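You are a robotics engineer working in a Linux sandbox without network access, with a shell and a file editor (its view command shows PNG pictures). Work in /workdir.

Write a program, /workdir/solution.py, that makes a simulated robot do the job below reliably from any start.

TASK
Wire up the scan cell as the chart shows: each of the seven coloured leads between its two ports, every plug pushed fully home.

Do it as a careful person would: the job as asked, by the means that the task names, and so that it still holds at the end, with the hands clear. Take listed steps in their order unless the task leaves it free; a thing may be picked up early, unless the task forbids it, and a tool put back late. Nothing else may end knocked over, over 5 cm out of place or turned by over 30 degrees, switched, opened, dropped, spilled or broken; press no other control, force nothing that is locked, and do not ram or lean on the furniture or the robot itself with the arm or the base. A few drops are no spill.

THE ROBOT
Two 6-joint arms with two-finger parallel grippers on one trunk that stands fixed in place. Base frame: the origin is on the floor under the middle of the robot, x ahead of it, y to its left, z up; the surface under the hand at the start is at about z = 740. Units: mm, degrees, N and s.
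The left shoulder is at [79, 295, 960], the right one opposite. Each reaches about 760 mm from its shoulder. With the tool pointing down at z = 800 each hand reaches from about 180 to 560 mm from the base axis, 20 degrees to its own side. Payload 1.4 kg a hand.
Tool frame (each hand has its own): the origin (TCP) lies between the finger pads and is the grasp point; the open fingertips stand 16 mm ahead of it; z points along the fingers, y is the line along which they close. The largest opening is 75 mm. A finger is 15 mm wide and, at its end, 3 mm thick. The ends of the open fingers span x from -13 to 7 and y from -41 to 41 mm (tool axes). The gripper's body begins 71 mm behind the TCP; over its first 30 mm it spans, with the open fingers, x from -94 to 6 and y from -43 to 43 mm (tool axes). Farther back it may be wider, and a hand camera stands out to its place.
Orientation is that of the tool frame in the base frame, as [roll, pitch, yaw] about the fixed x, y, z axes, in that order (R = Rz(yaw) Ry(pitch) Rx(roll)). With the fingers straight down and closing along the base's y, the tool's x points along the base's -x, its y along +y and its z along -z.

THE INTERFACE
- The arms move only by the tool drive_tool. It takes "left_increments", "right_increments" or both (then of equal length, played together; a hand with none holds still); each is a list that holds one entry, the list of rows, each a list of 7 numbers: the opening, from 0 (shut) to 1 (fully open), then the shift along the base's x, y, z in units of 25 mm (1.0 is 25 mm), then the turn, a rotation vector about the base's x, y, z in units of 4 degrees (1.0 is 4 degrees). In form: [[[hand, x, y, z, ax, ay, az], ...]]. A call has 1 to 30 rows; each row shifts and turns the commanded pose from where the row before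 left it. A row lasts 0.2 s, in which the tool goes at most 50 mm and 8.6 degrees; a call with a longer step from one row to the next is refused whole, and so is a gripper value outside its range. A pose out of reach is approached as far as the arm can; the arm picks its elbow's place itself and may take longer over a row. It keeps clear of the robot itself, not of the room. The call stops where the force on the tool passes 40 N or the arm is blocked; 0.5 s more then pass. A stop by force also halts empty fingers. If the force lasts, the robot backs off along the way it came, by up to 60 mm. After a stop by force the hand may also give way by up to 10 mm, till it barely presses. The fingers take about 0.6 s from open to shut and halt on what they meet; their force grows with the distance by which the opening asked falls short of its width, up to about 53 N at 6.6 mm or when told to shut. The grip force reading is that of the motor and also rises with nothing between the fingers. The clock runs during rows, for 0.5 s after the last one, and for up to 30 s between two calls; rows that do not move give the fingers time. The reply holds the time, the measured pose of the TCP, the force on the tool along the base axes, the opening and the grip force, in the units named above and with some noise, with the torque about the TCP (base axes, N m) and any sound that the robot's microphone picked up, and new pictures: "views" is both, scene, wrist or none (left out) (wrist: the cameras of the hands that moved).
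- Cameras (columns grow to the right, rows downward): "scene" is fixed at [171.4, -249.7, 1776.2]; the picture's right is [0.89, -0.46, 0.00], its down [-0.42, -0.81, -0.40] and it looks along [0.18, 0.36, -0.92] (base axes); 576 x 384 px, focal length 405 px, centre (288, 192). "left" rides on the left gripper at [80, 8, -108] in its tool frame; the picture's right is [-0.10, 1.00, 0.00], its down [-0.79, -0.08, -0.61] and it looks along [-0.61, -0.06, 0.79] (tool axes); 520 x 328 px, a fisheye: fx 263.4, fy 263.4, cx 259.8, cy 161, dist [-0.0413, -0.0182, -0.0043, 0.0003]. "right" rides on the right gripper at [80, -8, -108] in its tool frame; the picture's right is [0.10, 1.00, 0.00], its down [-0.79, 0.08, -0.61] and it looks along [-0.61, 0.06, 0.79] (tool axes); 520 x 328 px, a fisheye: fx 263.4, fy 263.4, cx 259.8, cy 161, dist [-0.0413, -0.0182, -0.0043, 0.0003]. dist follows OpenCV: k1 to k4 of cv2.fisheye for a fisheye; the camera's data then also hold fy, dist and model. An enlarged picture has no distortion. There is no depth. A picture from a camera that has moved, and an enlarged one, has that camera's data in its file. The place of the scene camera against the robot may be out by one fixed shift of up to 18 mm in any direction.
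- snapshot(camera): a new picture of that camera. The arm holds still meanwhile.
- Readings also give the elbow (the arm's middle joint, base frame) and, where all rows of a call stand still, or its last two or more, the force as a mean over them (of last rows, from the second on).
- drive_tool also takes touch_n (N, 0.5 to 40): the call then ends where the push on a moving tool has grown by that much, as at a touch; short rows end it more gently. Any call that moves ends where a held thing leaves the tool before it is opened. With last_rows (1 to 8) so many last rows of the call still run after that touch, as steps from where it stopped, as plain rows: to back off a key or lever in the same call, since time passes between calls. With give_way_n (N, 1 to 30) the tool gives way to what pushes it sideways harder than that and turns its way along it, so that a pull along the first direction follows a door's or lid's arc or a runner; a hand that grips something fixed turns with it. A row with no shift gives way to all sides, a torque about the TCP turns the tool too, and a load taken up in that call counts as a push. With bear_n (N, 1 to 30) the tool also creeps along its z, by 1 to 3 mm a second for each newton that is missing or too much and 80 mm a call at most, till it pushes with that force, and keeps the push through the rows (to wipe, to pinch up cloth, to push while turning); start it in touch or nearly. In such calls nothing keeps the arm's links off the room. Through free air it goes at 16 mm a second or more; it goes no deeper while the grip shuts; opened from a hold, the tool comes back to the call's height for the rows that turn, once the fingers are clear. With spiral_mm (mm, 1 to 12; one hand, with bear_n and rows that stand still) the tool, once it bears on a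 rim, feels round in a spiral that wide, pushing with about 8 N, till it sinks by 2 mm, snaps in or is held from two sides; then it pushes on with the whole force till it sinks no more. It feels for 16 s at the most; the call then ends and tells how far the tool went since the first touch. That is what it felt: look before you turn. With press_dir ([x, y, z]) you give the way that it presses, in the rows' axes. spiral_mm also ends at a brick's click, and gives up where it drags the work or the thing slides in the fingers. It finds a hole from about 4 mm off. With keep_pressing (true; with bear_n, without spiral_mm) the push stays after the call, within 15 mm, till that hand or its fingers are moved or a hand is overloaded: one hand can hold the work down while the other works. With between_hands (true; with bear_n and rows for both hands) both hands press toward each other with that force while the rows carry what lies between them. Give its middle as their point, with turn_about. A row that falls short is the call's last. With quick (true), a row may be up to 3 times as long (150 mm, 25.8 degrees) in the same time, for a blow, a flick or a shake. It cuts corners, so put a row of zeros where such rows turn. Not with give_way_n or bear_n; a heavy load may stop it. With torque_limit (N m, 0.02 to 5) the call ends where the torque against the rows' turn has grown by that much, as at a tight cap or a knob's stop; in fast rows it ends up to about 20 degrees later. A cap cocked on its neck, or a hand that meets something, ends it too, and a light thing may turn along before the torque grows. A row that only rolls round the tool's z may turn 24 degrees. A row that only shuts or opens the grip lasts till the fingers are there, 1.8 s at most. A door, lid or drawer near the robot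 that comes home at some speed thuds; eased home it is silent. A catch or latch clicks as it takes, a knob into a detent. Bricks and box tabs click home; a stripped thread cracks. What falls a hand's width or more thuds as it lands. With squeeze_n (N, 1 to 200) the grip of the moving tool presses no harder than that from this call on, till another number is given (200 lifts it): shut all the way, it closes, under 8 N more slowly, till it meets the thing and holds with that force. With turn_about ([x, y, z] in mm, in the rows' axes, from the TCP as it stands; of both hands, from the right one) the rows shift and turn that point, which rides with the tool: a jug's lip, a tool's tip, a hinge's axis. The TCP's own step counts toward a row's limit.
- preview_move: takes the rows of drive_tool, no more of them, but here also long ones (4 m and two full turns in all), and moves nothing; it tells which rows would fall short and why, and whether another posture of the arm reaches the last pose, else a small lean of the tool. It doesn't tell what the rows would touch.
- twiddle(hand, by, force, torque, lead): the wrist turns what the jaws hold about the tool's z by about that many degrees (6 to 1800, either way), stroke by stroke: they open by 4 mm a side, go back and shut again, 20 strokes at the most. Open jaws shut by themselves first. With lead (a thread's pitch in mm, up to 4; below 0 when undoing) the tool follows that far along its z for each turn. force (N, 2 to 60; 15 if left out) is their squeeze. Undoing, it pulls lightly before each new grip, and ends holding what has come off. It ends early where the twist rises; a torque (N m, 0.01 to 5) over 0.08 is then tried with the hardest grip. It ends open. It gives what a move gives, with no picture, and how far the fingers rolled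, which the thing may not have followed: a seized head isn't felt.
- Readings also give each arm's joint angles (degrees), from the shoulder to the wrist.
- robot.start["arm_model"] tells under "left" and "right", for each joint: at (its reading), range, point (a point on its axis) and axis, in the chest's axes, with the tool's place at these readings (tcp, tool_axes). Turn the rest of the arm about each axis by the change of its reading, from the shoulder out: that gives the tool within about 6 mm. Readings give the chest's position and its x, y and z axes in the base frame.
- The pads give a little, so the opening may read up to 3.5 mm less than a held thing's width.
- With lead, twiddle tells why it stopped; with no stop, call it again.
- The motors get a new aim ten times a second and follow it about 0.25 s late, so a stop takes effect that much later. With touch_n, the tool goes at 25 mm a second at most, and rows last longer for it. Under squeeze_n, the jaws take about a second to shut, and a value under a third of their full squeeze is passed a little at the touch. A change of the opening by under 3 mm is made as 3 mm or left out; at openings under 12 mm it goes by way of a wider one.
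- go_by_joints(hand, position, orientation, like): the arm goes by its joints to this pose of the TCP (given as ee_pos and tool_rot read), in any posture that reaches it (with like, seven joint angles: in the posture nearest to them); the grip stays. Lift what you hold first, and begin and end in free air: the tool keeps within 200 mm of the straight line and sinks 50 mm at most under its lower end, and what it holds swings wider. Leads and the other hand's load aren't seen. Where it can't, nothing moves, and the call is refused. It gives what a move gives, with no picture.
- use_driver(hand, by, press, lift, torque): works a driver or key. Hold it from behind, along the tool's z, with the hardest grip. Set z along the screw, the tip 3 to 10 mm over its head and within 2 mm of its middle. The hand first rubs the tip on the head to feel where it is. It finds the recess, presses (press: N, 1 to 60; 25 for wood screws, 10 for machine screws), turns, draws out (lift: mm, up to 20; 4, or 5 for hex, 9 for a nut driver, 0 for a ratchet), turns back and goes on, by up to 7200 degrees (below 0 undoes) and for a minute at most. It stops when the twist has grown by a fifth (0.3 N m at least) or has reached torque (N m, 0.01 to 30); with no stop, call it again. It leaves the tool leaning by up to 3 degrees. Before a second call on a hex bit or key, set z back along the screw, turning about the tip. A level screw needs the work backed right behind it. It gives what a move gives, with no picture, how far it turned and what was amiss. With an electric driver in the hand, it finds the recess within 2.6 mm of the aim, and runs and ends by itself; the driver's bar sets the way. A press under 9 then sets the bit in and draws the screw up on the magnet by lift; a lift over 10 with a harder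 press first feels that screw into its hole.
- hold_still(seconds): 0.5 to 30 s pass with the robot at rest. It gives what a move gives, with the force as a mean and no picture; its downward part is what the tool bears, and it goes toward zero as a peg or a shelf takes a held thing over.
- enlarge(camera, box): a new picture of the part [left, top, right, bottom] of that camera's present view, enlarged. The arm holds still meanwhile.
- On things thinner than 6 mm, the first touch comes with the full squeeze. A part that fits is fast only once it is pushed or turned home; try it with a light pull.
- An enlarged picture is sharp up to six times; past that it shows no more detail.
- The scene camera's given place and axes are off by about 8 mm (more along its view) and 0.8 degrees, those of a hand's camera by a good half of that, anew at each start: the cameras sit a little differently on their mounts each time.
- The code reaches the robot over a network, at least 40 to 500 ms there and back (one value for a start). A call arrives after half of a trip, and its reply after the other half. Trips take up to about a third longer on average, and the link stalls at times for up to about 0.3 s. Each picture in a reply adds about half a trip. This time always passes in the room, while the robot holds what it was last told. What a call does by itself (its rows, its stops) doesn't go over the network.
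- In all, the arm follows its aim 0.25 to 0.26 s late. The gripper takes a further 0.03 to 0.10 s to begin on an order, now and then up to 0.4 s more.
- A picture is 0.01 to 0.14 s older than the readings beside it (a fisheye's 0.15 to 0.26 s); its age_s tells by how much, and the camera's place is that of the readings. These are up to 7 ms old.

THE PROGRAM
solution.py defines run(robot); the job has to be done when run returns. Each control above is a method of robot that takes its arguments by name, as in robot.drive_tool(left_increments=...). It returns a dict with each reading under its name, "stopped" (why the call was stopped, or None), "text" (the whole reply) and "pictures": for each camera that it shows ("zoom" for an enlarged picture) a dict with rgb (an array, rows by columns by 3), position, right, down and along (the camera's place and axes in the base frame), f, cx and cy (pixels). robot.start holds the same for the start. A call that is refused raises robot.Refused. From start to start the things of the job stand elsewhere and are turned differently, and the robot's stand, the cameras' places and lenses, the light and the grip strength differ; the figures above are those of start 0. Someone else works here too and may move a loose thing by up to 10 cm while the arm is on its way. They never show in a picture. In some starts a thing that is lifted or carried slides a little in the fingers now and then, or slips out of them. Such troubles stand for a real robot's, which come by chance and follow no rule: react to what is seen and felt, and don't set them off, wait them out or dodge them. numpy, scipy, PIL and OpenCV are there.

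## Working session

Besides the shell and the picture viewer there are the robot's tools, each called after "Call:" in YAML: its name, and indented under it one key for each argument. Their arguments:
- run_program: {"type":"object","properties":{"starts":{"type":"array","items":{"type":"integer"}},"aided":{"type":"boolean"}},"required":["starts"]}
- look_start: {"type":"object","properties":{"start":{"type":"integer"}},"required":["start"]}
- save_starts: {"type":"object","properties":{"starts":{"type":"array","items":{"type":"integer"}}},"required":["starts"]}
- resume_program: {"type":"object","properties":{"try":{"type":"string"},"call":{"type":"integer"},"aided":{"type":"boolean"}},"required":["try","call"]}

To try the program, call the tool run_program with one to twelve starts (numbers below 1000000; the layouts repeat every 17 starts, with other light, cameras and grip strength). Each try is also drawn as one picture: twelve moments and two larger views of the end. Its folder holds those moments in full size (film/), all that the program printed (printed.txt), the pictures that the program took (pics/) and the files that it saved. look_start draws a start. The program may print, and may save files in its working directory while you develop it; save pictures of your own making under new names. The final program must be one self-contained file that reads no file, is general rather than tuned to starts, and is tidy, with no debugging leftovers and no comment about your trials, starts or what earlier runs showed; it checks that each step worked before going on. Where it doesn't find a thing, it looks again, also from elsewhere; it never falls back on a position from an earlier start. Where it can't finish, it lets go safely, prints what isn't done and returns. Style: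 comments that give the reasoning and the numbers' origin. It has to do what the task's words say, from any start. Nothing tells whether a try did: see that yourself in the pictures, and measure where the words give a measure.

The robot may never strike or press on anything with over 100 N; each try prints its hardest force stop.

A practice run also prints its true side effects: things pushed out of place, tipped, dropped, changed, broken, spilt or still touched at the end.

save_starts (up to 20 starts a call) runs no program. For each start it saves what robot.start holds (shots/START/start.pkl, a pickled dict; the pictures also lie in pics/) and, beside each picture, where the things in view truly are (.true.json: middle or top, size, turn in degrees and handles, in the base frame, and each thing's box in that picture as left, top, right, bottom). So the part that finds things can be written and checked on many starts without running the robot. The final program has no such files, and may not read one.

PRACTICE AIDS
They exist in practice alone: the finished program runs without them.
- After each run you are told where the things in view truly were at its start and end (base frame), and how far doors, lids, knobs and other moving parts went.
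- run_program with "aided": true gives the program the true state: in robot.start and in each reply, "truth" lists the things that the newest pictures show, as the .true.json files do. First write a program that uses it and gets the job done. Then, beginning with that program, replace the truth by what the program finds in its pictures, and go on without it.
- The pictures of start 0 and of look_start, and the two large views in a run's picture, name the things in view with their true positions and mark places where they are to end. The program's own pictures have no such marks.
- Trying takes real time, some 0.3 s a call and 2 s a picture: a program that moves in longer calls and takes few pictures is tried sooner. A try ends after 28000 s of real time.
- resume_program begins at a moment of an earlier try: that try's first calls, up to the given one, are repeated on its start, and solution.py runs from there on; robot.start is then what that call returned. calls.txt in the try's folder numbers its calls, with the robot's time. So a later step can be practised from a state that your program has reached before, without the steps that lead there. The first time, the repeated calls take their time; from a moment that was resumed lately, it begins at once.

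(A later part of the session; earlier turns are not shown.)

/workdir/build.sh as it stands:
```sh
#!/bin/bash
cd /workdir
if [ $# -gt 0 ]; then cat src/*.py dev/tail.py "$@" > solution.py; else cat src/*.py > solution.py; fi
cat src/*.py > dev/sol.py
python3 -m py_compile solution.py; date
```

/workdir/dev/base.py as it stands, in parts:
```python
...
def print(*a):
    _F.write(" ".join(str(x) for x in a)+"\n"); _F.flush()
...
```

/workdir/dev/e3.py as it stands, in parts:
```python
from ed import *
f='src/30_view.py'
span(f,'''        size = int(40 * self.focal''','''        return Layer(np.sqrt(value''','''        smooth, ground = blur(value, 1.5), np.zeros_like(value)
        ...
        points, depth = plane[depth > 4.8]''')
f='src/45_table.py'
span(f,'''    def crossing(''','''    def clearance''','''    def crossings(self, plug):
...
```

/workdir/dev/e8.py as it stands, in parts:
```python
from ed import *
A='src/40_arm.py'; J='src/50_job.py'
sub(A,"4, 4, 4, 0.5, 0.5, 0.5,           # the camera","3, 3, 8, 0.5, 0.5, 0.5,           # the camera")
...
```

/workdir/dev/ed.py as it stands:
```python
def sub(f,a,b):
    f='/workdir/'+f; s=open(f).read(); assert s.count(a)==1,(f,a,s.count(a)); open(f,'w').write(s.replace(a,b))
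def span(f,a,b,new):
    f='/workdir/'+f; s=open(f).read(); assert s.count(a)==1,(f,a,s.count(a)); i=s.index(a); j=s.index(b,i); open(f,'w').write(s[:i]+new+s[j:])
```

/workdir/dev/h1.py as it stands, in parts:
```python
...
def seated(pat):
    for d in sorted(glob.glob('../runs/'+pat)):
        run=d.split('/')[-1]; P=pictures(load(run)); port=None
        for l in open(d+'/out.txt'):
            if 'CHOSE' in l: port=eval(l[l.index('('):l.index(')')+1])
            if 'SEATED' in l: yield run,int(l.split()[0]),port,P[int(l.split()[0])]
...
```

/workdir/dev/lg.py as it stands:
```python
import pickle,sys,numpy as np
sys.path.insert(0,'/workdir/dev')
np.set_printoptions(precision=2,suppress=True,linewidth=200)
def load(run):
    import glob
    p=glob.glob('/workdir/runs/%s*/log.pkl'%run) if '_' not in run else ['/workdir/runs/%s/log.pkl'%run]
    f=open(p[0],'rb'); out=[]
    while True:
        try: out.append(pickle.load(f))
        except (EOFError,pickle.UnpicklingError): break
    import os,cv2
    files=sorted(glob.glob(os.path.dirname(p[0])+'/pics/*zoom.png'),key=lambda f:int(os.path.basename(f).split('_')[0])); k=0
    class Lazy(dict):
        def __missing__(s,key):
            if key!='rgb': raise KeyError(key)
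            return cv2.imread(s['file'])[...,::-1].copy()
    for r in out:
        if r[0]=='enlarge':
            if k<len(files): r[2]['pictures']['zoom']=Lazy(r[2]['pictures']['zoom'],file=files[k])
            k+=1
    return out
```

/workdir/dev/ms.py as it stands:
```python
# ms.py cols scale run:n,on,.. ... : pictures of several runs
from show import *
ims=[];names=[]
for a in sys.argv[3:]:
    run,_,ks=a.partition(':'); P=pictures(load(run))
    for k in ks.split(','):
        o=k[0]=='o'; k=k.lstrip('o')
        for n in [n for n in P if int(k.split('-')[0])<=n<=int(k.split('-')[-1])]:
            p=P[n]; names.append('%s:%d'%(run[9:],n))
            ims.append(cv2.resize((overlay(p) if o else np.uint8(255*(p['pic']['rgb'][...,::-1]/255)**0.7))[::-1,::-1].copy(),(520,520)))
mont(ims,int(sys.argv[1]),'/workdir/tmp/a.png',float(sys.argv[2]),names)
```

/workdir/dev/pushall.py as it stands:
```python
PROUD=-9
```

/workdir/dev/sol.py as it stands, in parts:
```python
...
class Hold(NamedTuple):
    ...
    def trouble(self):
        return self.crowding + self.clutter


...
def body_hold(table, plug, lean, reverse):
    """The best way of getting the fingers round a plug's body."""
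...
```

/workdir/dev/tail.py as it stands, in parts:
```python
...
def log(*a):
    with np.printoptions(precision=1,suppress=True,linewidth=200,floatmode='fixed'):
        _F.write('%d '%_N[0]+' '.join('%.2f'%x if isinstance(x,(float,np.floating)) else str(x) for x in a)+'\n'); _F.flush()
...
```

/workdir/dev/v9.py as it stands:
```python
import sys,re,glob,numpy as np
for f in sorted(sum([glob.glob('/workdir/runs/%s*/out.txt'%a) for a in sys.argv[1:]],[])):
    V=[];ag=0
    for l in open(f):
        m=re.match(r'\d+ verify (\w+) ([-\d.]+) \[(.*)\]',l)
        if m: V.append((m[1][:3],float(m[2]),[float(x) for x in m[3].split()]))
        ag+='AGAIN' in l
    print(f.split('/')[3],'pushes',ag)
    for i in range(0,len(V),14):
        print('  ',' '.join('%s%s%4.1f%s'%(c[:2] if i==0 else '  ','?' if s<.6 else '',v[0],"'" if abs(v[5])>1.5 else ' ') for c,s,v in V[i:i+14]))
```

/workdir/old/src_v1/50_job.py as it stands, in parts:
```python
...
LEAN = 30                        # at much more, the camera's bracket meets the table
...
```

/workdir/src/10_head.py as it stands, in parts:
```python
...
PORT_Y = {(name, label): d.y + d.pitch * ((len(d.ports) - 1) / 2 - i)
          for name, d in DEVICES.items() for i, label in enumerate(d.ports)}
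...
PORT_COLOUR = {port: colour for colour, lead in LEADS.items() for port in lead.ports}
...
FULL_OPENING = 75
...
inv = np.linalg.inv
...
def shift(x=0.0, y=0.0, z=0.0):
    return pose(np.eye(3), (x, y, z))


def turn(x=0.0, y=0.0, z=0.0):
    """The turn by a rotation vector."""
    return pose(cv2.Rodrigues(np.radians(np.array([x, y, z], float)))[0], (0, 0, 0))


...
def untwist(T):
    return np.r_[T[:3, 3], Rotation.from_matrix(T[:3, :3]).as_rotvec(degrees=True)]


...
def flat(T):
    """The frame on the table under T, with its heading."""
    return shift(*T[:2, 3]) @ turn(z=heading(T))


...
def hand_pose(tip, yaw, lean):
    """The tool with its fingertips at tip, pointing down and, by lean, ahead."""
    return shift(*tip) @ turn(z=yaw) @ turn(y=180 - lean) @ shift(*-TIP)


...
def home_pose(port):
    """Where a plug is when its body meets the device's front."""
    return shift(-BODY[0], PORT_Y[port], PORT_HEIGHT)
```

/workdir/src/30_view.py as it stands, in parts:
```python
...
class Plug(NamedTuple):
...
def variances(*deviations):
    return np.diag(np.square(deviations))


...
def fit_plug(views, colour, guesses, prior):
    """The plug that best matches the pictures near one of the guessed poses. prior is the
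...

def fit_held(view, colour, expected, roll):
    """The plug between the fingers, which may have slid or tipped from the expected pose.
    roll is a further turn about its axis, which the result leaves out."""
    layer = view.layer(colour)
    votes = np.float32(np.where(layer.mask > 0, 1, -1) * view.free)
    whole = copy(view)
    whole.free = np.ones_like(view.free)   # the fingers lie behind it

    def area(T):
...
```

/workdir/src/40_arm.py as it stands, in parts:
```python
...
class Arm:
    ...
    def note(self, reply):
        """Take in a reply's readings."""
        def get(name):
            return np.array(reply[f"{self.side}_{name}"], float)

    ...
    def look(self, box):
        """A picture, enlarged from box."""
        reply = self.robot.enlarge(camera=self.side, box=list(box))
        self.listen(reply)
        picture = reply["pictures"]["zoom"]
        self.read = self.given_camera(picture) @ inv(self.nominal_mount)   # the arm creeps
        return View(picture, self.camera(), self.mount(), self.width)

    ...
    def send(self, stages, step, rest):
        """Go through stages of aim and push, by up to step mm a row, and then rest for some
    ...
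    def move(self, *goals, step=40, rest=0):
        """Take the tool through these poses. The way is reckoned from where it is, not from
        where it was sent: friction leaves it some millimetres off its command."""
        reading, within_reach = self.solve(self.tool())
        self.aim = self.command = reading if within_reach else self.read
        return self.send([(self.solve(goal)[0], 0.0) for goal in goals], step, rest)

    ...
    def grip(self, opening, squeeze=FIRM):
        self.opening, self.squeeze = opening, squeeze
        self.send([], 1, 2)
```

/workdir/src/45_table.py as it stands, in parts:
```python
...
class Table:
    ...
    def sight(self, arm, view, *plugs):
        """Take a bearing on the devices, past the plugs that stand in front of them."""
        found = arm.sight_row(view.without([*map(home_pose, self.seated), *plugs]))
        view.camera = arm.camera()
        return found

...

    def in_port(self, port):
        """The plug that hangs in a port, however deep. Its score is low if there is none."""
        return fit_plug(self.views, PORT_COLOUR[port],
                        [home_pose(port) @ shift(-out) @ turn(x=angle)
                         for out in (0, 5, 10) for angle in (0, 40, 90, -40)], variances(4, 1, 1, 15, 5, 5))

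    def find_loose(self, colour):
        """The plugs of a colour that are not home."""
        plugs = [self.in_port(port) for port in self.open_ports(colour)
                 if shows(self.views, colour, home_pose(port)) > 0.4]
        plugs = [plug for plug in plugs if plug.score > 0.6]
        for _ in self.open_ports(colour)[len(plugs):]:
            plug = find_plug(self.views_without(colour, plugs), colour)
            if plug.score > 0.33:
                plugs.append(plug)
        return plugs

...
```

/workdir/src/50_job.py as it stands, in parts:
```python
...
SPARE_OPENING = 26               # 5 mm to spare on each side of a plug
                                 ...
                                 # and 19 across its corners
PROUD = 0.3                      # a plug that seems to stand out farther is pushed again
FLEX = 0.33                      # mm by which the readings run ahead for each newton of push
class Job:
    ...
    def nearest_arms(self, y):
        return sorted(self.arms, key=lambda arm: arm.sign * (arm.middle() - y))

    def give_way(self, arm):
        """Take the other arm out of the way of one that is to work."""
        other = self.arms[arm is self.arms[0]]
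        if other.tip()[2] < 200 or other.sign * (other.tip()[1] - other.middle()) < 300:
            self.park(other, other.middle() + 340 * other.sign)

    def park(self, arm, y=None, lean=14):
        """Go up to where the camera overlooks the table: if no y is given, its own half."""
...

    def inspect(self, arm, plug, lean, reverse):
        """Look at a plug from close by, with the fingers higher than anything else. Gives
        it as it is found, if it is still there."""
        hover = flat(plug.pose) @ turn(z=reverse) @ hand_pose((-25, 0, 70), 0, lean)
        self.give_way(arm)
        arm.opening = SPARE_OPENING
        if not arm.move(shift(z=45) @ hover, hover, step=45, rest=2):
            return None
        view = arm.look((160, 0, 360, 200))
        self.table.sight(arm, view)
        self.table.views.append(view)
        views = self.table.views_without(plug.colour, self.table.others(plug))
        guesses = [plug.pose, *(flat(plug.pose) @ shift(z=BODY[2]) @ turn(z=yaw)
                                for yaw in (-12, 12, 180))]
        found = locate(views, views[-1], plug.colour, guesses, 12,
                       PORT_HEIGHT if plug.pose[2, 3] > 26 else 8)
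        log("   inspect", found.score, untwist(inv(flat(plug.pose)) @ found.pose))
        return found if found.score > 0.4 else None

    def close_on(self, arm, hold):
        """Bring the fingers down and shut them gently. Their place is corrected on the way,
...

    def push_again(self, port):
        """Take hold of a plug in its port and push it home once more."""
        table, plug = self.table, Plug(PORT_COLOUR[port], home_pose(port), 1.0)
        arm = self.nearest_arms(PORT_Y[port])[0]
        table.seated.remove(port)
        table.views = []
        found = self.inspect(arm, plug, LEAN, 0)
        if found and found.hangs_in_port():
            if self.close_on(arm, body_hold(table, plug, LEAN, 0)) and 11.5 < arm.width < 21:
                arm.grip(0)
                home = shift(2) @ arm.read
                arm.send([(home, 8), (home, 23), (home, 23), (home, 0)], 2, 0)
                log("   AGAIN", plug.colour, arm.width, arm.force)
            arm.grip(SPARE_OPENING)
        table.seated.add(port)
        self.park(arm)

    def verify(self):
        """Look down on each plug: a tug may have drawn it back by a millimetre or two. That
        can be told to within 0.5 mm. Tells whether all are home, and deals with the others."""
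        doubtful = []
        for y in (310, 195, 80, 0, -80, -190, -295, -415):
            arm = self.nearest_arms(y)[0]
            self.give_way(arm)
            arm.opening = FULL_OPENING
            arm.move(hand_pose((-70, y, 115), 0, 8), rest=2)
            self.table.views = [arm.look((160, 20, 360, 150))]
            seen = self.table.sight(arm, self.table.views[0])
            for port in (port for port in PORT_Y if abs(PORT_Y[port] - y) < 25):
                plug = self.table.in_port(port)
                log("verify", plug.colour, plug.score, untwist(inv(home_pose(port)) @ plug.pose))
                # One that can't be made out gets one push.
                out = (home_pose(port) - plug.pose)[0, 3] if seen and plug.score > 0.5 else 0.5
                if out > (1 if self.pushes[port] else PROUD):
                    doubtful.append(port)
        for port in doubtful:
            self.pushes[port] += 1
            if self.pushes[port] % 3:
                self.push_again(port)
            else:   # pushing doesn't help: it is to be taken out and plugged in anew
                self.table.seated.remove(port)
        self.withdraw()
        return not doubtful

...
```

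```bash
cd /workdir/dev; cat > e10.py <<'E'
from ed import *
A='src/40_arm.py'; J='src/50_job.py'
span(J,"    def inspect(self, arm, plug, lean, reverse):","        views = self.table.views_without",'''    def hover(self, arm, plug, lean=LEAN, reverse=0):
        """Take a picture of a plug from close by, with the fingers higher than anything else."""
        tool = flat(plug.pose) @ turn(z=reverse) @ hand_pose((-25, 0, 70), 0, lean)
        self.give_way(arm)
        arm.opening = SPARE_OPENING
        if not arm.move(shift(z=45) @ tool, tool, step=45, rest=2):
            return False
        self.table.views.append(arm.look((160, 0, 360, 200)))
        self.table.sight(arm, self.table.views[-1])
        return True

    def inspect(self, arm, plug, lean, reverse):
        """The plug as it is found from close by, if it is still there."""
        if not self.hover(arm, plug, lean, reverse):
            return None
''')
span(J,"    def push_again(self, port):","    def verify(self):",'''    def push_again(self, port):
        """Take hold of a plug in its port and push it home once more."""
        table, plug = self.table, Plug(PORT_COLOUR[port], home_pose(port) @ shift(-2), 1.0)
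        arm = self.nearest_arms(PORT_Y[port])[0]
        if self.hover(arm, plug):
            table.seated.remove(port)   # so that it doesn't count as in the way
            hold = body_hold(table, plug, LEAN, 0)
            table.seated.add(port)
            log("   hold", hold.opening, hold.landing, hold.trouble(), hold.clutter, hold.sidestep, hold.entry)
            if self.close_on(arm, hold) and 11.5 < arm.width < 21:
                arm.grip(0)
                home = shift(3) @ arm.read
                arm.send([(home, 8), (home, 23), (home, 23), (home, 0)], 2, 0)
                log("   AGAIN", plug.colour, arm.width, arm.force)
            arm.grip(SPARE_OPENING)
        self.park(arm)

''')
span(J,"        doubtful = []\n","        for port in doubtful:",'''        table, doubtful = self.table, []
        for y in (310, 195, 80, 0, -80, -190, -295, -415):
            arm = self.nearest_arms(y)[0]
            self.give_way(arm)
            arm.opening = FULL_OPENING
            arm.move(hand_pose((-70, y, 115), 0, 8), rest=2)
            view = arm.look((160, 20, 360, 150))
            seen = table.sight(arm, view)
            for port in (port for port in PORT_Y if abs(PORT_Y[port] - y) < 25):
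                plug = find_in_port([view], port)
                log("verify", plug.colour, plug.score, untwist(inv(home_pose(port)) @ plug.pose))
                # One that can't be made out gets one push.
                out = (home_pose(port) - plug.pose)[0, 3] if seen and plug.score > 0.5 else 1
                if out > (1 if self.pushes[port] else PROUD):
                    doubtful.append(port)
            table.views.append(view)
''')
sub(J,"PROUD = 0.3 ","PROUD = 0.4 ")
T='src/45_table.py'
span(T,"    def in_port(self, port):","    def find_loose","")
sub(T,"self.in_port(port)","find_in_port(self.views, port)")
sub('src/30_view.py',"def fit_held(",'''def find_in_port(views, port):
    """The plug that hangs in a port, however deep. Its score is low if there is none."""
    guesses = [home_pose(port) @ shift(-out) @ turn(x=angle)
               for out in (0, 5, 10) for angle in (0, 40, 90, -40)]
    return fit_plug(views, PORT_COLOUR[port], guesses, variances(4, 1, 1, 15, 5, 5))


def fit_held(''')
E
python3 e10.py; cat > mkresume.py <<'E'
from lg import *
L=load(sys.argv[1]); s=dict(L[0][2]); s.pop('truth',None); s['text']=''
def plain(x):
    if isinstance(x,dict): return {k:plain(v) for k,v in x.items()}
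    if isinstance(x,np.ndarray): return x.tolist()
    if isinstance(x,(list,tuple)): return [plain(v) for v in x]
    if isinstance(x,np.generic): return x.item()
    return x
open('resume.py','w').write('_START=%r\n'%plain(s)+'''
_i=Job.__init__
def _init(self,robot):
    now=robot.hold_still(seconds=0.5); robot.start=_START; _i(self,robot)
    for a in self.arms: a.note(now); a.aim=a.command=a.read
    self.table.seated=set(PORT_Y)
Job.__init__=_init
ROUNDS=3
''')
E
python3 mkresume.py 021_start37; cd ..; bash build.sh dev/pushall.py dev/resume.py; sed -n 483,492p runs/021_start37/calls.txt | cut -c1-100; grep -n -m1 verify runs/021_start42/out.txt
```

```text
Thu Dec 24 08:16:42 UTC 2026
483 896.6 s drive_tool
484 899.6 s drive_tool
485 901.4 s drive_tool
486 901.4 s enlarge
487 901.7 s enlarge
488 901.9 s enlarge
489 902.1 s enlarge
490 904.1 s drive_tool
491 906.7 s drive_tool
492 906.8 s enlarge
453:463 verify blue 0.96 [ 0.3  0.1  0.0 -1.4  0.7 -0.1]
```

Call:
resume_program:
  try: "021_start37"
  call: 485
  aided: true

```text
start 37: the program ran to its end; ended at 924 s after 15 calls; force stops 0; side effects: none; picture: runs/022_start37/film.png
truly, at the start (base frame, mm): blue lead middle [374.0, 143.0, 743.0]; blue plug middle [471.0, 233.0, 746.0], turned -56.0 degrees; blue plug middle [494.0, 198.0, 746.0], turned -57.0 degrees; yellow lead middle [356.0, -42.0, 743.0]; yellow plug middle [478.0, -101.0, 746.0], turned -126.0 degrees; yellow plug middle [449.0, -132.0, 746.0], turned -119.0 degrees; green lead middle [317.0, 315.0, 743.0]; green plug middle [448.0, 338.0, 746.0], turned -89.0 degrees; green plug middle [449.0, 296.0, 746.0], turned -89.0 degrees; orange lead middle [301.0, 84.0, 744.0]; orange plug middle [428.0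, 111.0, 747.0], turned -88.0 degrees; orange plug middle [434.0, 69.0, 746.0], turned -88.0 degrees; purple lead middle [294.0, -296.0, 743.0]; purple plug middle [424.0, -333.0, 746.0], turned -110.0 degrees; purple plug middle [397.0, -363.0, 746.0], turned -108.0 degrees; red lead middle [342.0, -17.0, 745.0]
truly, at the end (base frame, mm): blue lead middle [429.0, 260.0, 754.0]; blue plug middle [545.0, 376.0, 772.0], turned -90.0 degrees; blue plug middle [544.0, 145.0, 772.0], turned -90.0 degrees; yellow lead middle [453.0, 199.0, 772.0]; yellow plug middle [544.0, 105.0, 772.0], turned -90.0 degrees; yellow plug middle [542.0, 334.0, 772.0], turned -90.0 degrees; green lead middle [422.0, 146.0, 755.0]; green plug middle [545.0, 240.0, 772.0], turned -90.0 degrees; green plug middle [545.0, 65.0, 772.0], turned -90.0 degrees; orange lead middle [421.0, -67.0, 757.0]; orange plug middle [545.0, 25.0, 772.0], turned -90.0 degrees; orange plug middle [545.0, -145.0, 772.0], turned -90.0 degrees; purple lead middle [427.0, -123.0, 761.0]; purple plug middle [540.0, -18.0, 773.0], turned -84.0 degrees; purple plug middle [542.0, -229.0, 773.0], turned -91.0 degrees; red lead middle [463.0, -179.0, 765.0]
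The row of devices was not found.
```

```bash
cd /workdir; cut -c1-200 runs/022_start37/out.txt; head -4 runs/021_start37/out.txt; cd dev;  python3 ms.py 4 0.6 022_start37:o1-15
```

```text
3    fingers left 0.72 0.72 168 [-3.9  2.7  3.0 -0.2 -0.2 -0.1]
5      row left 0.47 0.47 3526 tip moved [  0.4 -46.4   5.0] [-2.5 -2.1  2.5]
6      row left 0.62 0.62 1217 tip moved [ 0.5 -0.1 -0.3] [0.1 0.2 0.1]
9    fingers right 0.70 0.70 165 [ 3.0 -1.6  9.9  0.1  0.2 -0.2]
11      row right 0 0.39 3337 tip moved [0.0 0.0 0.0] [ 0.0 -0.0  0.0]
13      row right 0 0.37 4144 tip moved [0.0 0.0 0.0] [-0.0 -0.0 -0.0]
15      row right 0 0.39 3015 tip moved [0.0 0.0 0.0] [-0.0 -0.0  0.0]
15 cpu 9.17
2    fingers left 0.64 0.64 168 [-3.5  3.0  2.8 -0.2 -0.3  0.1]
4      row left 0.66 0.66 3383 tip moved [  2.3 -48.8   5.1] [-2.4 -1.6  3.1]
5      row left 0.89 0.89 1286 tip moved [-0.2  0.0 -0.5] [ 0.0 -0.1  0.0]
8    fingers right 0.71 0.71 165 [ 3.0 -1.6 11.0  0.0  0.1 -0.2]
```

View /workdir/tmp/a.png

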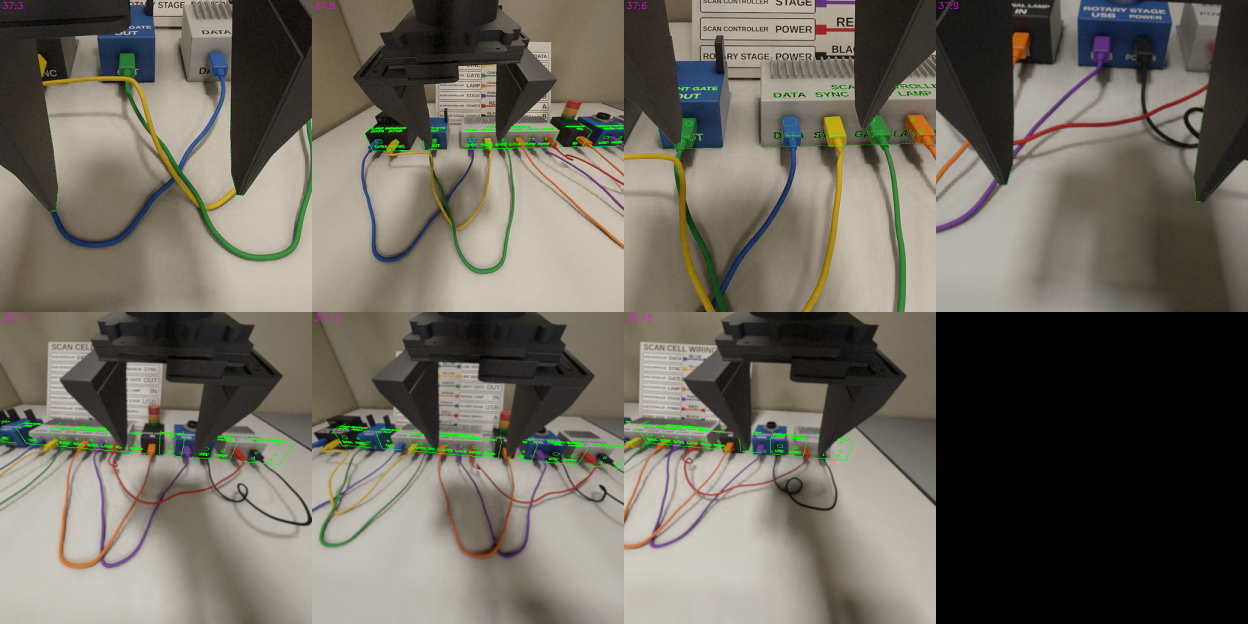

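```bash
cd /workdir/dev; cat >> mkresume.py <<'E'
st=[r[2]['states'] for r in L if r[0]=='note' and 'states' in r[2] and r[1]<=int(sys.argv[2])+4][-1]
open('resume.py','a').write('_ST=%r\n'%plain(st)+'''
def _cal(self,arm):
    arm.state,arm.spread=map(np.array,_ST[self.arms.index(arm)]); arm.opening=26; return True
Job.calibrate=_cal
''')
E
python3 mkresume.py 021_start37 485; cd ..; bash build.sh dev/pushall.py dev/resume.py
```

```text
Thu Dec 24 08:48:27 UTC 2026
```

Call:
resume_program:
  try: "021_start37"
  call: 485
  aided: true

```text
start 37: the program ran to its end; ended at 1212 s after 195 calls; force stops 0; side effects: none; picture: runs/023_start37/film.png
truly, at the start (base frame, mm): blue lead middle [374.0, 143.0, 743.0]; blue plug middle [471.0, 233.0, 746.0], turned -56.0 degrees; blue plug middle [494.0, 198.0, 746.0], turned -57.0 degrees; yellow lead middle [356.0, -42.0, 743.0]; yellow plug middle [478.0, -101.0, 746.0], turned -126.0 degrees; yellow plug middle [449.0, -132.0, 746.0], turned -119.0 degrees; green lead middle [317.0, 315.0, 743.0]; green plug middle [448.0, 338.0, 746.0], turned -89.0 degrees; green plug middle [449.0, 296.0, 746.0], turned -89.0 degrees; orange lead middle [301.0, 84.0, 744.0]; orange plug middle [428.0, 111.0, 747.0], turned -88.0 degrees; orange plug middle [434.0, 69.0, 746.0], turned -88.0 degrees; purple lead middle [294.0, -296.0, 743.0]; purple plug middle [424.0, -333.0, 746.0], turned -110.0 degrees; purple plug middle [397.0, -363.0, 746.0], turned -108.0 degrees; red lead middle [342.0, -17.0, 745.0]
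truly, at the end (base frame, mm): blue lead middle [429.0, 260.0, 754.0]; blue plug middle [545.0, 376.0, 772.0], turned -90.0 degrees; blue plug middle [545.0, 145.0, 772.0], turned -90.0 degrees; yellow lead middle [456.0, 200.0, 772.0]; yellow plug middle [545.0, 105.0, 772.0], turned -90.0 degrees; yellow plug middle [545.0, 334.0, 772.0], turned -91.0 degrees; green lead middle [422.0, 146.0, 755.0]; green plug middle [545.0, 240.0, 772.0], turned -90.0 degrees; green plug middle [545.0, 65.0, 772.0], turned -90.0 degrees; orange lead middle [421.0, -67.0, 757.0]; orange plug middle [545.0, 25.0, 772.0], turned -90.0 degrees; orange plug middle [545.0, -145.0, 772.0], turned -90.0 degrees; purple lead middle [429.0, -120.0, 759.0]; purple plug middle [542.0, -15.0, 772.0], turned -90.0 degrees; purple plug middle [542.0, -229.0, 772.0], turned -90.0 degrees; red lead middle [463.0, -179.0, 764.0]
```

```bash
cd /workdir; grep -E "hold|AGAIN|!|gentle" runs/023_start37/out.txt | cut -c1-120 | tr '\n' ';' | sed 's/  */ /g'; cd dev; python3 v9.py 023; python3 - <<'E'
from lg import *
L=load('023_start37'); n=0
for r in L:
    if r[0] in('start','look','cal','plug','note'): continue
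    n+=1
    if n in (30,31,32,33,34): print(n,r[2]['text'][:600].replace('\n',' | '))
E
```

```text
26 hold 32 -16 2.07 0.00 0 32;32 gentle 15.50;34 ! stopped in row 9 (left hand): the arm was blocked; the commanded pose is now the measured one;34 AGAIN blue 14.80 [-5.4 0.2 2.0];38 hold 32 -16 2.31 0.24 0 32;43 gentle 19.50;45 ! stopped in row 10 (left hand): the arm was blocked; the commanded pose is now the measured one;45 AGAIN yellow 18.90 [-2.6 0.1 1.5];49 hold 32 -24 3.72 0.85 0 32;54 gentle 15.30;56 ! stopped in row 8 (left hand): the arm was blocked; the commanded pose is now the measured one;56 AGAIN green 14.80 [-2.1 -0.5 1.5];60 hold 32 0 0.47 0.00 0 32;64 gentle 15.60;66 ! stopped in row 10 (left hand): the arm was blocked; the commanded pose is now the measured one;66 AGAIN blue 15.00 [-4.2 0.6 1.3];70 hold 32 0 0.47 0.00 0 32;73 gentle 15.50;75 ! stopped in row 10 (left hand): the arm was blocked; the commanded pose is now the measured one;75 AGAIN yellow 14.80 [-3.5 -0.5 1.2];79 hold 32 0 0.47 0.00 0 32;83 gentle 15.50;85 AGAIN green 14.80 [-1.0 -1.2 5.6];89 hold 32 0 0.49 0.02 0 32;93 gentle 15.60;95 AGAIN orange 15.00 [-7.0 1.6 5.9];100 hold 32 0 0.52 0.05 0 32;103 gentle 15.80;105 AGAIN purple 15.10 [-0.9 3.2 6.9];109 hold 32 0 0.47 0.00 0 32;112 gentle 15.50;114 ! stopped in row 11 (right hand): the arm was blocked; the commanded pose is now the measured one;114 AGAIN red 14.80 [-3.0 -0.1 1.6];118 hold 32 -24 6.31 3.44 0 32;125 gentle 15.60;127 AGAIN orange 15.00 [-0.3 0.3 0.9];131 hold 32 -24 2.87 0.00 0 32;136 gentle 15.70;138 AGAIN purple 15.00 [-6.0 -1.0 6.5];142 hold 32 -24 2.87 0.00 0 32;148 gentle 15.30;150 ! stopped in row 10 (right hand): the arm was blocked; the commanded pose is now the measured one;150 AGAIN black 14.80 [-3.4 0.5 1.1];154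 hold 32 0 0.48 0.01 0 32;157 gentle 15.30;159 ! stopped in row 10 (right hand): the arm was blocked; the commanded pose is now the measured one;159 AGAIN red 14.80 [-2.5 0.8 1.1];163 hold 32 0 0.47 0.00 0 32;166 gentle 15.40;168 ! stopped in row 10 (right hand): the arm was blocked; the commanded pose is now the measured one;168 AGAIN black 14.80 [-4.3 0.1 1.6];023_start37 pushes 14
   bl 0.3  ye-3.2  gr 0.6  bl 0.3  ye-0.7  gr-0.0  or-0.6  pu-1.1' re-0.7  or 0.3  pu 0.2  bl 0.8  re 0.3  bl-0.0 
      0.6     0.2     0.5     0.5     0.4     0.1     0.1     0.4    -0.3     0.6     0.6     0.7     0.5     0.3 
30 time_s: 937.9 | left_ee_pos: [529.3, 372.1, 778.0] | left_tool_rot: [178.2, 29.6, 176.4] | left_contact_force: [0.9, 0.4, 1.0] | left_torque: [-0.01, 0.04, 0.01] | left_gripper_width: 32.0 | left_grip_force: 0.0 | left_joint angles: [-9.3, 40.8, 0.0, 99.7, 10.0, 85.4, -11.2] | left_elbow: [250.1, 330.9, 1159.9] | right_ee_pos: [274.6, -341.4, 1054.8] | right_tool_rot: [180.0, 13.4, -177.4] | right_contact_force: [0.9, -0.2, -0.2] | right_torque: [-0.03, -0.06, -0.02] | right_gripper_width: 74.9 | right_grip_force: 0.0 | right_joint angles: [-10.7, -11.7, 0.0, 96.9, 81.7, 87.0, -12.9] | right_elbow: [27.0, -293.9, 1218.9] | lef
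31 time_s: 938.7 | left_ee_pos: [532.2, 372.1, 779.2] | left_tool_rot: [178.1, 30.0, 176.3] | left_contact_force: [-3.4, -0.4, 0.8] | left_torque: [0.0, 0.02, -0.06] | left_gripper_width: 32.0 | left_grip_force: 0.1 | left_joint angles: [-9.2, 40.9, 0.0, 99.3, 10.0, 85.4, -11.2] | left_elbow: [250.9, 331.0, 1159.2] | right_ee_pos: [274.6, -341.4, 1054.8] | right_tool_rot: [180.0, 13.4, -177.4] | right_contact_force: [0.8, -0.3, 0.6] | right_torque: [-0.01, -0.07, -0.02] | right_gripper_width: 74.9 | right_grip_force: 0.1 | right_joint angles: [-10.7, -11.7, 0.0, 96.9, 81.7, 87.0, -12.9] | right_elbow: [27.0, -293.9, 1218.9] | lef
32 time_s: 940.9 | left_ee_pos: [532.0, 372.6, 779.0] | left_tool_rot: [177.9, 29.9, 176.5] | left_contact_force: [-2.6, -0.3, 0.6] | left_mean force: [-1.94, 0.2, 0.93] | left_torque: [0.03, -0.03, -0.03] | left_gripper_width: 15.5 | left_grip_force: 8.0 | left_joint angles: [-9.2, 41.0, 0.0, 99.3, 10.0, 85.7, -11.1] | left_elbow: [250.9, 331.0, 1159.2] | right_ee_pos: [274.6, -341.4, 1054.8] | right_tool_rot: [180.0, 13.4, -177.4] | right_contact_force: [0.9, 0.4, -0.1] | right_mean force: [0.91, 0.11, 0.16] | right_torque: [-0.03, -0.02, -0.02] | right_gripper_width: 74.9 | right_grip_force: 0.1 | right_joint angles: [-10.7, -
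33 time_s: 941.8 | left_ee_pos: [532.1, 372.3, 779.0] | left_tool_rot: [178.0, 29.8, 176.5] | left_contact_force: [-3.5, -0.6, 0.7] | left_mean force: [-4.17, 0.16, 0.64] | left_torque: [0.0, -0.04, -0.03] | left_gripper_width: 14.8 | left_grip_force: 47.5 | left_joint angles: [-9.2, 41.1, 0.0, 99.1, 10.3, 85.8, -11.0] | left_elbow: [250.9, 331.0, 1159.2] | right_ee_pos: [274.6, -341.4, 1054.8] | right_tool_rot: [180.0, 13.4, -177.4] | right_contact_force: [1.1, -0.3, 0.9] | right_mean force: [1.02, 0.18, -0.06] | right_torque: [-0.04, -0.06, -0.03] | right_gripper_width: 74.9 | right_grip_force: 0.0 | right_joint angles: [-10.7,
34 time_s: 944.2 | left_ee_pos: [533.4, 372.0, 779.8] | left_tool_rot: [177.6, 29.6, 176.4] | left_contact_force: [-5.4, 0.2, 2.0] | left_torque: [-0.01, -0.09, -0.04] | left_gripper_width: 14.8 | left_grip_force: 47.4 | left_joint angles: [-9.0, 41.2, 0.0, 98.6, 10.8, 86.1, -10.9] | left_elbow: [252.0, 329.9, 1159.1] | right_ee_pos: [274.6, -341.6, 1054.8] | right_tool_rot: [-179.9, 13.4, -177.4] | right_contact_force: [0.0, -0.3, 0.7] | right_torque: [-0.02, 0.01, -0.01] | right_gripper_width: 74.9 | right_grip_force: 0.1 | right_joint angles: [-10.7, -11.7, 0.0, 96.9, 81.7, 87.1, -12.9] | right_elbow: [27.0, -293.9, 1218.9] | 
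```

```bash
cd /workdir; awk '$1>=326 && $1<=341' runs/021_start42/out.txt | cut -c1-330; grep -h "out of reach" runs/02[01]*/out.txt | cut -c1-250; cd dev; python3 - <<'E'
from lg import *
L=load('021_start42'); n=0
for r in L:
    if r[0] in('start','look','cal','plug','note'): continue
    n+=1
    if 332<=n<=338 and 'left_ee_pos' in r[2]: print(n,r[2].get('left_ee_pos'),r[2].get('left_tool_rot'),r[2].get('left_joint angles'),r[2].get('left_contact_force'),r[2]['left_gripper_width'],[l for l in r[2]['text'].split('\n') if 'reach' in l or 'stopped' in l])
E
python3 top.py 3 0.55 021_start42:13-15 021_start43:13-16
```

```text
326      row right 0.86 0.86 835 tip moved [-0.2  0.0  0.1] [-0.0 -0.0 -0.0]
326 SURVEY 10 gre(-120,254,19;9) gre(-170,364,31;10) ora(-83,28,-34;9) ora(-81,75,-42;9)
326 order ora gre
326 CHOSE orange [-81.1  75.3   0.0   0.0   0.0 -41.6] ('SCAN CONTROLLER', 'LAMP')
326 DIRECT left 32 0 True
329      row left 0.78 0.78 1045 tip moved [ 0.4  0.8 -0.0] [ 0.3 -0.1  0.0]
329    inspect 0.71 [-0.0  0.6  6.5 -0.1 -0.4 -4.0]
329    hold 32 0 10.12 7.25 16 32
329 TOW l 8.71 [-160.3  152.3    8.0] [-75.0 105.0   0.0]
331    leg [-7.1  2.4  4.7  1.1  2.0  0.2] [0.1 0.6 1.5]
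332    leg [ 1.5  0.4 -0.6  0.5 -0.1  0.3] [-0.8  0.3  2.4]
333    gentle 5.30
336    ! left hand out of reach, approached as far as the arm can: row 8 (row 8: joint 4 at its end (1 is at the shoulder); short by 16.0 mm and 2.0 degrees) | stopped in row 8 (left hand): the force on the tool passed its limit at 44 N (t
340      row left 0.58 0.58 2925 tip moved [ 0.1 -0.4 -0.1] [ 0.0  0.0 -0.2]
341      row left 0.91 0.91 826 tip moved [-0.0  0.0  0.0] [ 0.0 -0.0  0.0]
129    ! left hand out of reach, approached as far as the arm can: row 28 (row 28: joint 4 at its end (1 is at the shoulder); short by 10.0 mm and 2.0 degrees)
336    ! left hand out of reach, approached as far as the arm can: row 8 (row 8: joint 4 at its end (1 is at the shoulder); short by 16.0 mm and 2.0 degrees) | stopped in row 8 (left hand): the force on the tool passed its limit at 44 N (t
662    ! left hand out of reach, approached as far as the arm can: row 8 (row 8: joint 4 at its end (1 is at the shoulder); short by 1.0 mm and 4.0 degrees)
332 [404.2, 241.7, 762.8] [177.6, -10.7, 141.4] [15.5, 48.3, 0.0, 90.4, 50.1, 96.4, -22.9] [-0.8, 0.3, 2.4] 13.6 []
333 [404.7, 241.2, 762.4] [177.5, -10.5, 141.3] [15.5, 48.4, 0.0, 90.4, 49.9, 96.4, -22.9] [-1.1, -0.5, 1.5] 5.3 []
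334 [406.2, 298.0, 757.2] [177.9, 11.9, 141.7] [2.0, 32.3, 0.0, 117.6, 19.2, 84.8, -35.6] [15.3, -20.1, 8.5] 5.3 []
335 [403.3, 302.0, 756.7] [177.6, 11.1, 142.2] [1.7, 32.1, 0.0, 118.0, 19.5, 85.4, -35.4] [13.1, -17.7, 8.9] 12.5 []
336 [355.0, 349.2, 924.7] [174.0, 9.5, 157.2] [-5.0, 5.2, 0.0, 111.2, 52.4, 90.9, -27.4] [2.3, 0.0, -0.3] 15.2 ['left hand out of reach, approached as far as the arm can: row 8 (row 8: joint 4 at its end (1 is at the shoulder); short by 16.0 mm and 2.0 degrees)', 'stopped in row 8 (left hand): the force on the tool passed its limit at 44 N (the readings are from after the stop); the commanded pose is now the measured one']
337 [307.1, 319.6, 1057.0] [176.0, 21.0, 178.1] [-2.1, -12.8, 0.0, 98.3, 73.2, 92.6, -3.8] [1.0, -0.2, -0.4] 15.2 []
338 [275.0, 322.3, 1054.0] [177.3, 13.9, -179.3] [-3.7, -12.9, 0.0, 98.1, 80.7, 92.0, -3.0] [-0.8, -0.3, -1.8] 15.2 []
```

View /workdir/tmp/a.png

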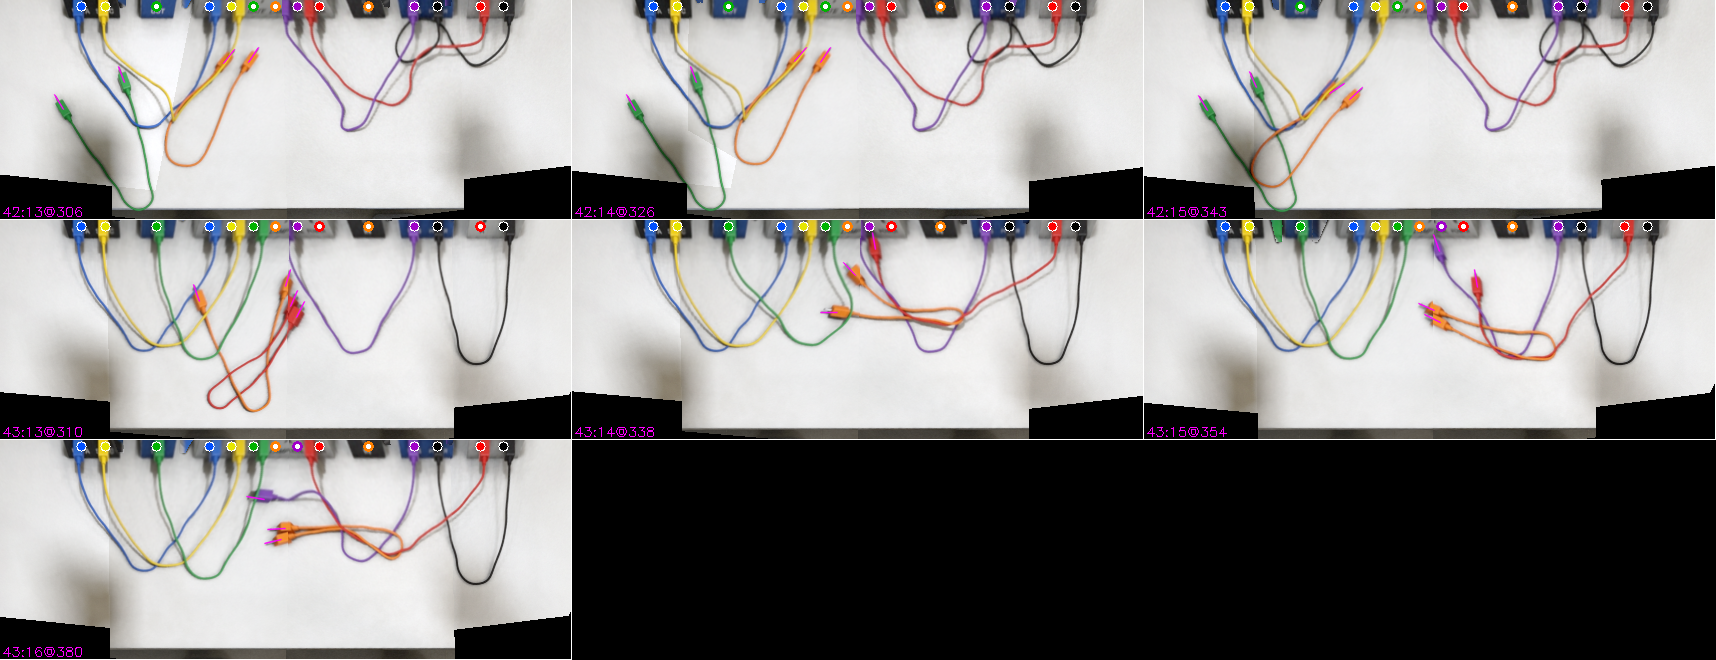

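```bash
cd /workdir; sed -n 1,175p src/20_shapes.py; grep -h -A12 "TOW" runs/0{16,18,19,20,21}*/out.txt | grep gentle | awk '{printf "%s ", $3}'
```

```text
# ------------------------------------------------------------------- shapes
# A shape is a table of edge points, one in a row: place (3), direction of
# the edge (3), way to its brighter side (3; zero where unknown).

def edges(points, along, bright):
    ones = np.ones((len(points), 3))
    return np.c_[points, along * ones, bright * ones]


def grid(xs, ys, zs):
    return np.stack(np.meshgrid(xs, ys, zs, indexing="ij"), -1).reshape(-1, 3).astype(float)


def arc(cx, cy, rx, ry, start, end):
    a = np.radians(np.linspace(start, end, 24))
    return list(zip(cx + rx * np.cos(a), cy + ry * np.sin(a)))


def stem(x):
    return [(x, -9), (x, 109)]


# The labels' bold sans-serif capitals, 100 high: advance and pen strokes.
GLYPHS = {
    " ": (40, []),
    "A": (105, [[(12, -6), (52.5, 106), (93, -6)], [(30, 33), (75, 33)]]),
    "B": (105, [stem(20), [(20, 92), *arc(58, 72, 24, 20, 90, -90), (20, 52),
                           *arc(60, 30, 28, 22, 90, -90), (20, 8)]]),
    "C": (105, [arc(56, 50, 39.5, 43.3, 35, 325)]),
    "D": (105, [stem(20), [(20, 92), *arc(48, 50, 40.5, 42, 90, -90), (20, 8)]]),
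    "E": (97, [stem(20), [(20, 92), (80, 92)], [(20, 50.6), (76, 50.6)], [(20, 8), (83, 8)]]),
    "G": (113, [[*arc(57, 50, 40.5, 43.3, 38, 305), (94, 20), (94, 44.6), (69, 44.6)]]),
    "H": (105, [stem(20), stem(85), [(20, 51.5), (85, 51.5)]]),
    "I": (40, [stem(20)]),
    "L": (89, [stem(20), [(20, 8), (76, 8)]]),
    "M": (121, [stem(19.5), stem(101.5), [(24, 106), (60.5, -4), (97, 106)]]),
    "N": (105, [stem(19.5), stem(85.5), [(20, 104), (85, -4)]]),
    "O": (113, [arc(56.5, 50, 40, 43.3, 0, 360)]),
    "P": (97, [stem(20), [(20, 92), *arc(55, 67.6, 26.5, 24.4, 90, -90), (20, 43.2)]]),
    "R": (105, [stem(20), [(20, 92), *arc(60, 69, 26.5, 23, 90, -90), (20, 46)],
                [(62, 44), (94, -6)]]),
    "S": (97, [[*arc(48.5, 72, 30, 21.5, 15, 255), *arc(48, 28.5, 33, 22, 75, -165)]]),
    "T": (89, [stem(44.4), [(10, 92), (79, 92)]]),
    "U": (105, [[(19, 109), *arc(52.3, 37, 33.3, 30.4, 180, 360), (85.6, 109)]]),
    "W": (137, [[(9, 106), (38.5, -4), (68.6, 104), (99, -4), (128, 106)]]),
    "Y": (97, [[(10, 106), (48.5, 44), (87, 106)], [(48.5, 44), (48.5, -9)]]),
}
KERNING = {"AT": -11, "TA": -11, "LY": -13, "RY": -5, "L ": -3, "Y ": -3}


def typeset(text):
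    """The text in ink, 100 px high in a margin of 20, with its foot in row 20."""
    x, strokes = 0, []
    for i, letter in enumerate(text):
        advance, lines = GLYPHS[letter]
        strokes += [np.round((np.array(line) + (x + 20, 20)) * 8).astype(np.int32)
                    for line in lines]
        x += advance + KERNING.get(text[i:i + 2], 0)
    ink = np.zeros((141, x + 41), np.uint8)
    cv2.polylines(ink, strokes, False, 255, 1, shift=3)
    ink = cv2.dilate(ink, cv2.getStructuringElement(cv2.MORPH_ELLIPSE, (21, 17)))
    ink[:20] = ink[121:] = 0
    return ink


def print_edges(text, middle, up, height, contrast):
    """The outline of a printed text; contrast is 1 for light ink, -1 for dark."""
    ink = typeset(text)
    axes = np.array([(0, -1, 0), up], float)
    parts = []
    for contour in cv2.findContours(ink, cv2.RETR_LIST, cv2.CHAIN_APPROX_NONE)[0]:
        c = contour[:, 0] - (np.array(ink.shape[::-1]) - 1) / 2
        ahead, behind = unit(np.roll(c, -6, 0) - c), unit(c - np.roll(c, 6, 0))
        keep = (np.sum(ahead * behind, 1) > 0.9) & (np.arange(len(c)) % 20 == 10)   # no corners
        along = unit(ahead + behind)[keep]
        parts.append(edges(middle + c[keep] @ axes * height / 100, along @ axes,
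                           contrast * (along[:, ::-1] * (1, -1)) @ axes))
    return np.vstack(parts)


def box_outline(half, rounding, eye, spacing):
    """The silhouette of a rounded box about the origin, as seen from eye."""
    core = np.asarray(half) - rounding
    parts = []
    for axis, along in enumerate(np.eye(3)):
        for signs in ((-1, -1), (-1, 1), (1, -1), (1, 1)):
            out = np.insert(signs, axis, 0)
            if np.sum((eye - out * core) * out > 0) == 1:   # one of its two faces shows
                count = int(2 * core[axis] / spacing)
                points = out * core + np.linspace(-1, 1, count)[:, None] * along * core
                normal = unit(np.cross(along, points - eye))
                normal *= np.sign(normal @ out)[:, None]
                parts.append(edges(points + rounding * normal, along, normal))
    return np.vstack(parts)


@lru_cache(None)
def device_markings(name):
    """A device's port rims and labels: those on its front, and those on its top."""
    device = DEVICES[name]
    contrast = -1 if device.light else 1
    off_centre = 0.23   # all print lies this much to the left
    front = []
    top = [print_edges(name, (22.5, device.y + off_centre, DEVICE_HEIGHT), (1, 0, 0),
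                       device.name_height, contrast)]
    for label in device.ports:
        y = PORT_Y[name, label]
        height = {"POWER": 5.97, "STAGE": 6.82}.get(label, 8.05)   # long words are set smaller
        front.append(print_edges(label, (0, y + off_centre, 14.8), (0, 0, 1), height, contrast))
        top.append(print_edges(label, (9, y + off_centre, DEVICE_HEIGHT), (1, 0, 0),
                               height, contrast))
        connector = LEADS[PORT_COLOUR[name, label]].connector
        if connector.keyed:
            out = np.repeat([(0, 1, 0), (0, 0, 1), (0, -1, 0), (0, 0, -1)], 6, 0)
            ring = out + out[:, [0, 2, 1]] * np.tile(np.linspace(-0.7, 0.7, 6), 4)[:, None]
        else:
            ring = out = np.c_[np.zeros(24), arc(0, 0, 1, 1, 0, 345)]
        # On grey the 0.95 mm rim does not show, but the darker hole in it does.
        half = np.r_[0, connector.rim] / 2 - 0.95 * device.light
        front.append(edges((0, y, PORT_HEIGHT) + ring * half, np.cross(out, (1, 0, 0)),
                           -contrast * out))
    return np.vstack(front), np.vstack(top)


def row_shape(eye):
    """The six devices as seen from eye."""
    parts = []
    for name, device in DEVICES.items():
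        half = np.array([DEVICE_DEPTH, device.width, DEVICE_HEIGHT]) / 2
        middle = np.array([half[0], device.y, half[2]])
        box = box_outline(half, DEVICE_ROUNDING, eye - middle, 1.5)
        box[:, :3] += middle
        if device.light:
            box[:, 6:9] = 0   # may be lighter or darker than the table
        # Farther back, flanges, fins and fittings break the outline.
        parts.append(box[(box[:, 0] < 4) | ((box[:, 0] < 40) & (box[:, 2] > half[2]))])
        front, top = device_markings(name)
        parts.append(front)
        if eye[2] - DEVICE_HEIGHT > 0.25 * abs(eye[0]):   # at a flatter view the top smears
            parts.append(top)
    return np.vstack(parts)


def plug_shape(eye, inset=0.18):
    """A plug's body and boot as seen from eye. The nose mirrors its surroundings,
    so it has no edges to rely on. The body's rounded edges fade out early, by inset."""
    body = box_outline(BODY - inset, 1.8, eye, 0.8)
    ray = unit(body[:, :3] - eye)
    nearest = body[:, :3] - ray * (np.sum(body[:, 1:3] * ray[:, 1:], 1)
                                   / np.sum(ray[:, 1:] ** 2, 1))[:, None]
    hidden = np.interp(nearest[:, 0], (-28, -15, -12), (3.5, 5, 0))   # radius of cable and boot
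    parts = [body[norm(nearest[:, 1:], axis=1) > hidden]]
    across = unit(np.cross((1, 0, 0), eye))
    part = np.linspace(0.1, 0.9, 10)[:, None]
    for out in (across, -across):
        points = (BODY[0] + part * BOOT) * np.array([-1, 0, 0]) + out * (4.7 - 1.7 * part)
        ray = unit(points - eye)
        cuts = np.sort([(s * (BODY + 0.5) - points) / (ray + 1e-9) for s in (-1, 1)], 0)
        beside_body = cuts[0].max(1) > cuts[1].min(1)
        parts.append(edges(points[beside_body], unit(points[1] - points[0]), out))
    return np.vstack(parts)


PLUG_HULL = np.vstack([grid((-16, 16), (-9, 9), (-7.5, 7.5)), grid((-30, 27), (-4, 4), (-3, 3))])
NOSE_HULL = grid((14, 31), (-8, 8), (-7, 5))
PLUG_CORNERS = grid(*np.outer(BODY - 0.6, (-1, 1)))
PLUG_CORE = np.vstack([grid(range(-12, 13, 4), (-5, 0, 5), 0), grid(range(-28, -15, 2), 0, 0)])
PLUG_TAIL = grid(range(-34, -21, 2), 0, 0)

# A finger's outline as its camera sees it, from the front edge of the pad round
# the tip to the outer ridge: tool frame, with y counted outward from the pad.
FINGER = np.array([(-26, 0, -11), (-16.5, 0, 2), (-5.5, 0, 15.5), (5.5, 0, 16),
                   (5.5, 2.4, 16), (5.2, 6.7, -11), (8.4, 23.5, -52.7)])


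3.40 3.40 0.00 3.00 3.30 3.50 3.50 5.20 0.00 2.10 0.00 0.00 0.00 0.00 0.00 0.00 0.00 0.00 0.00 0.00 0.00 0.00 6.20 3.50 3.50 2.70 3.10 0.00 3.40 3.00 0.00 0.00 0.00 3.80 3.50 3.30 3.50 3.50 5.30 3.30 3.30 3.40 3.40 
```

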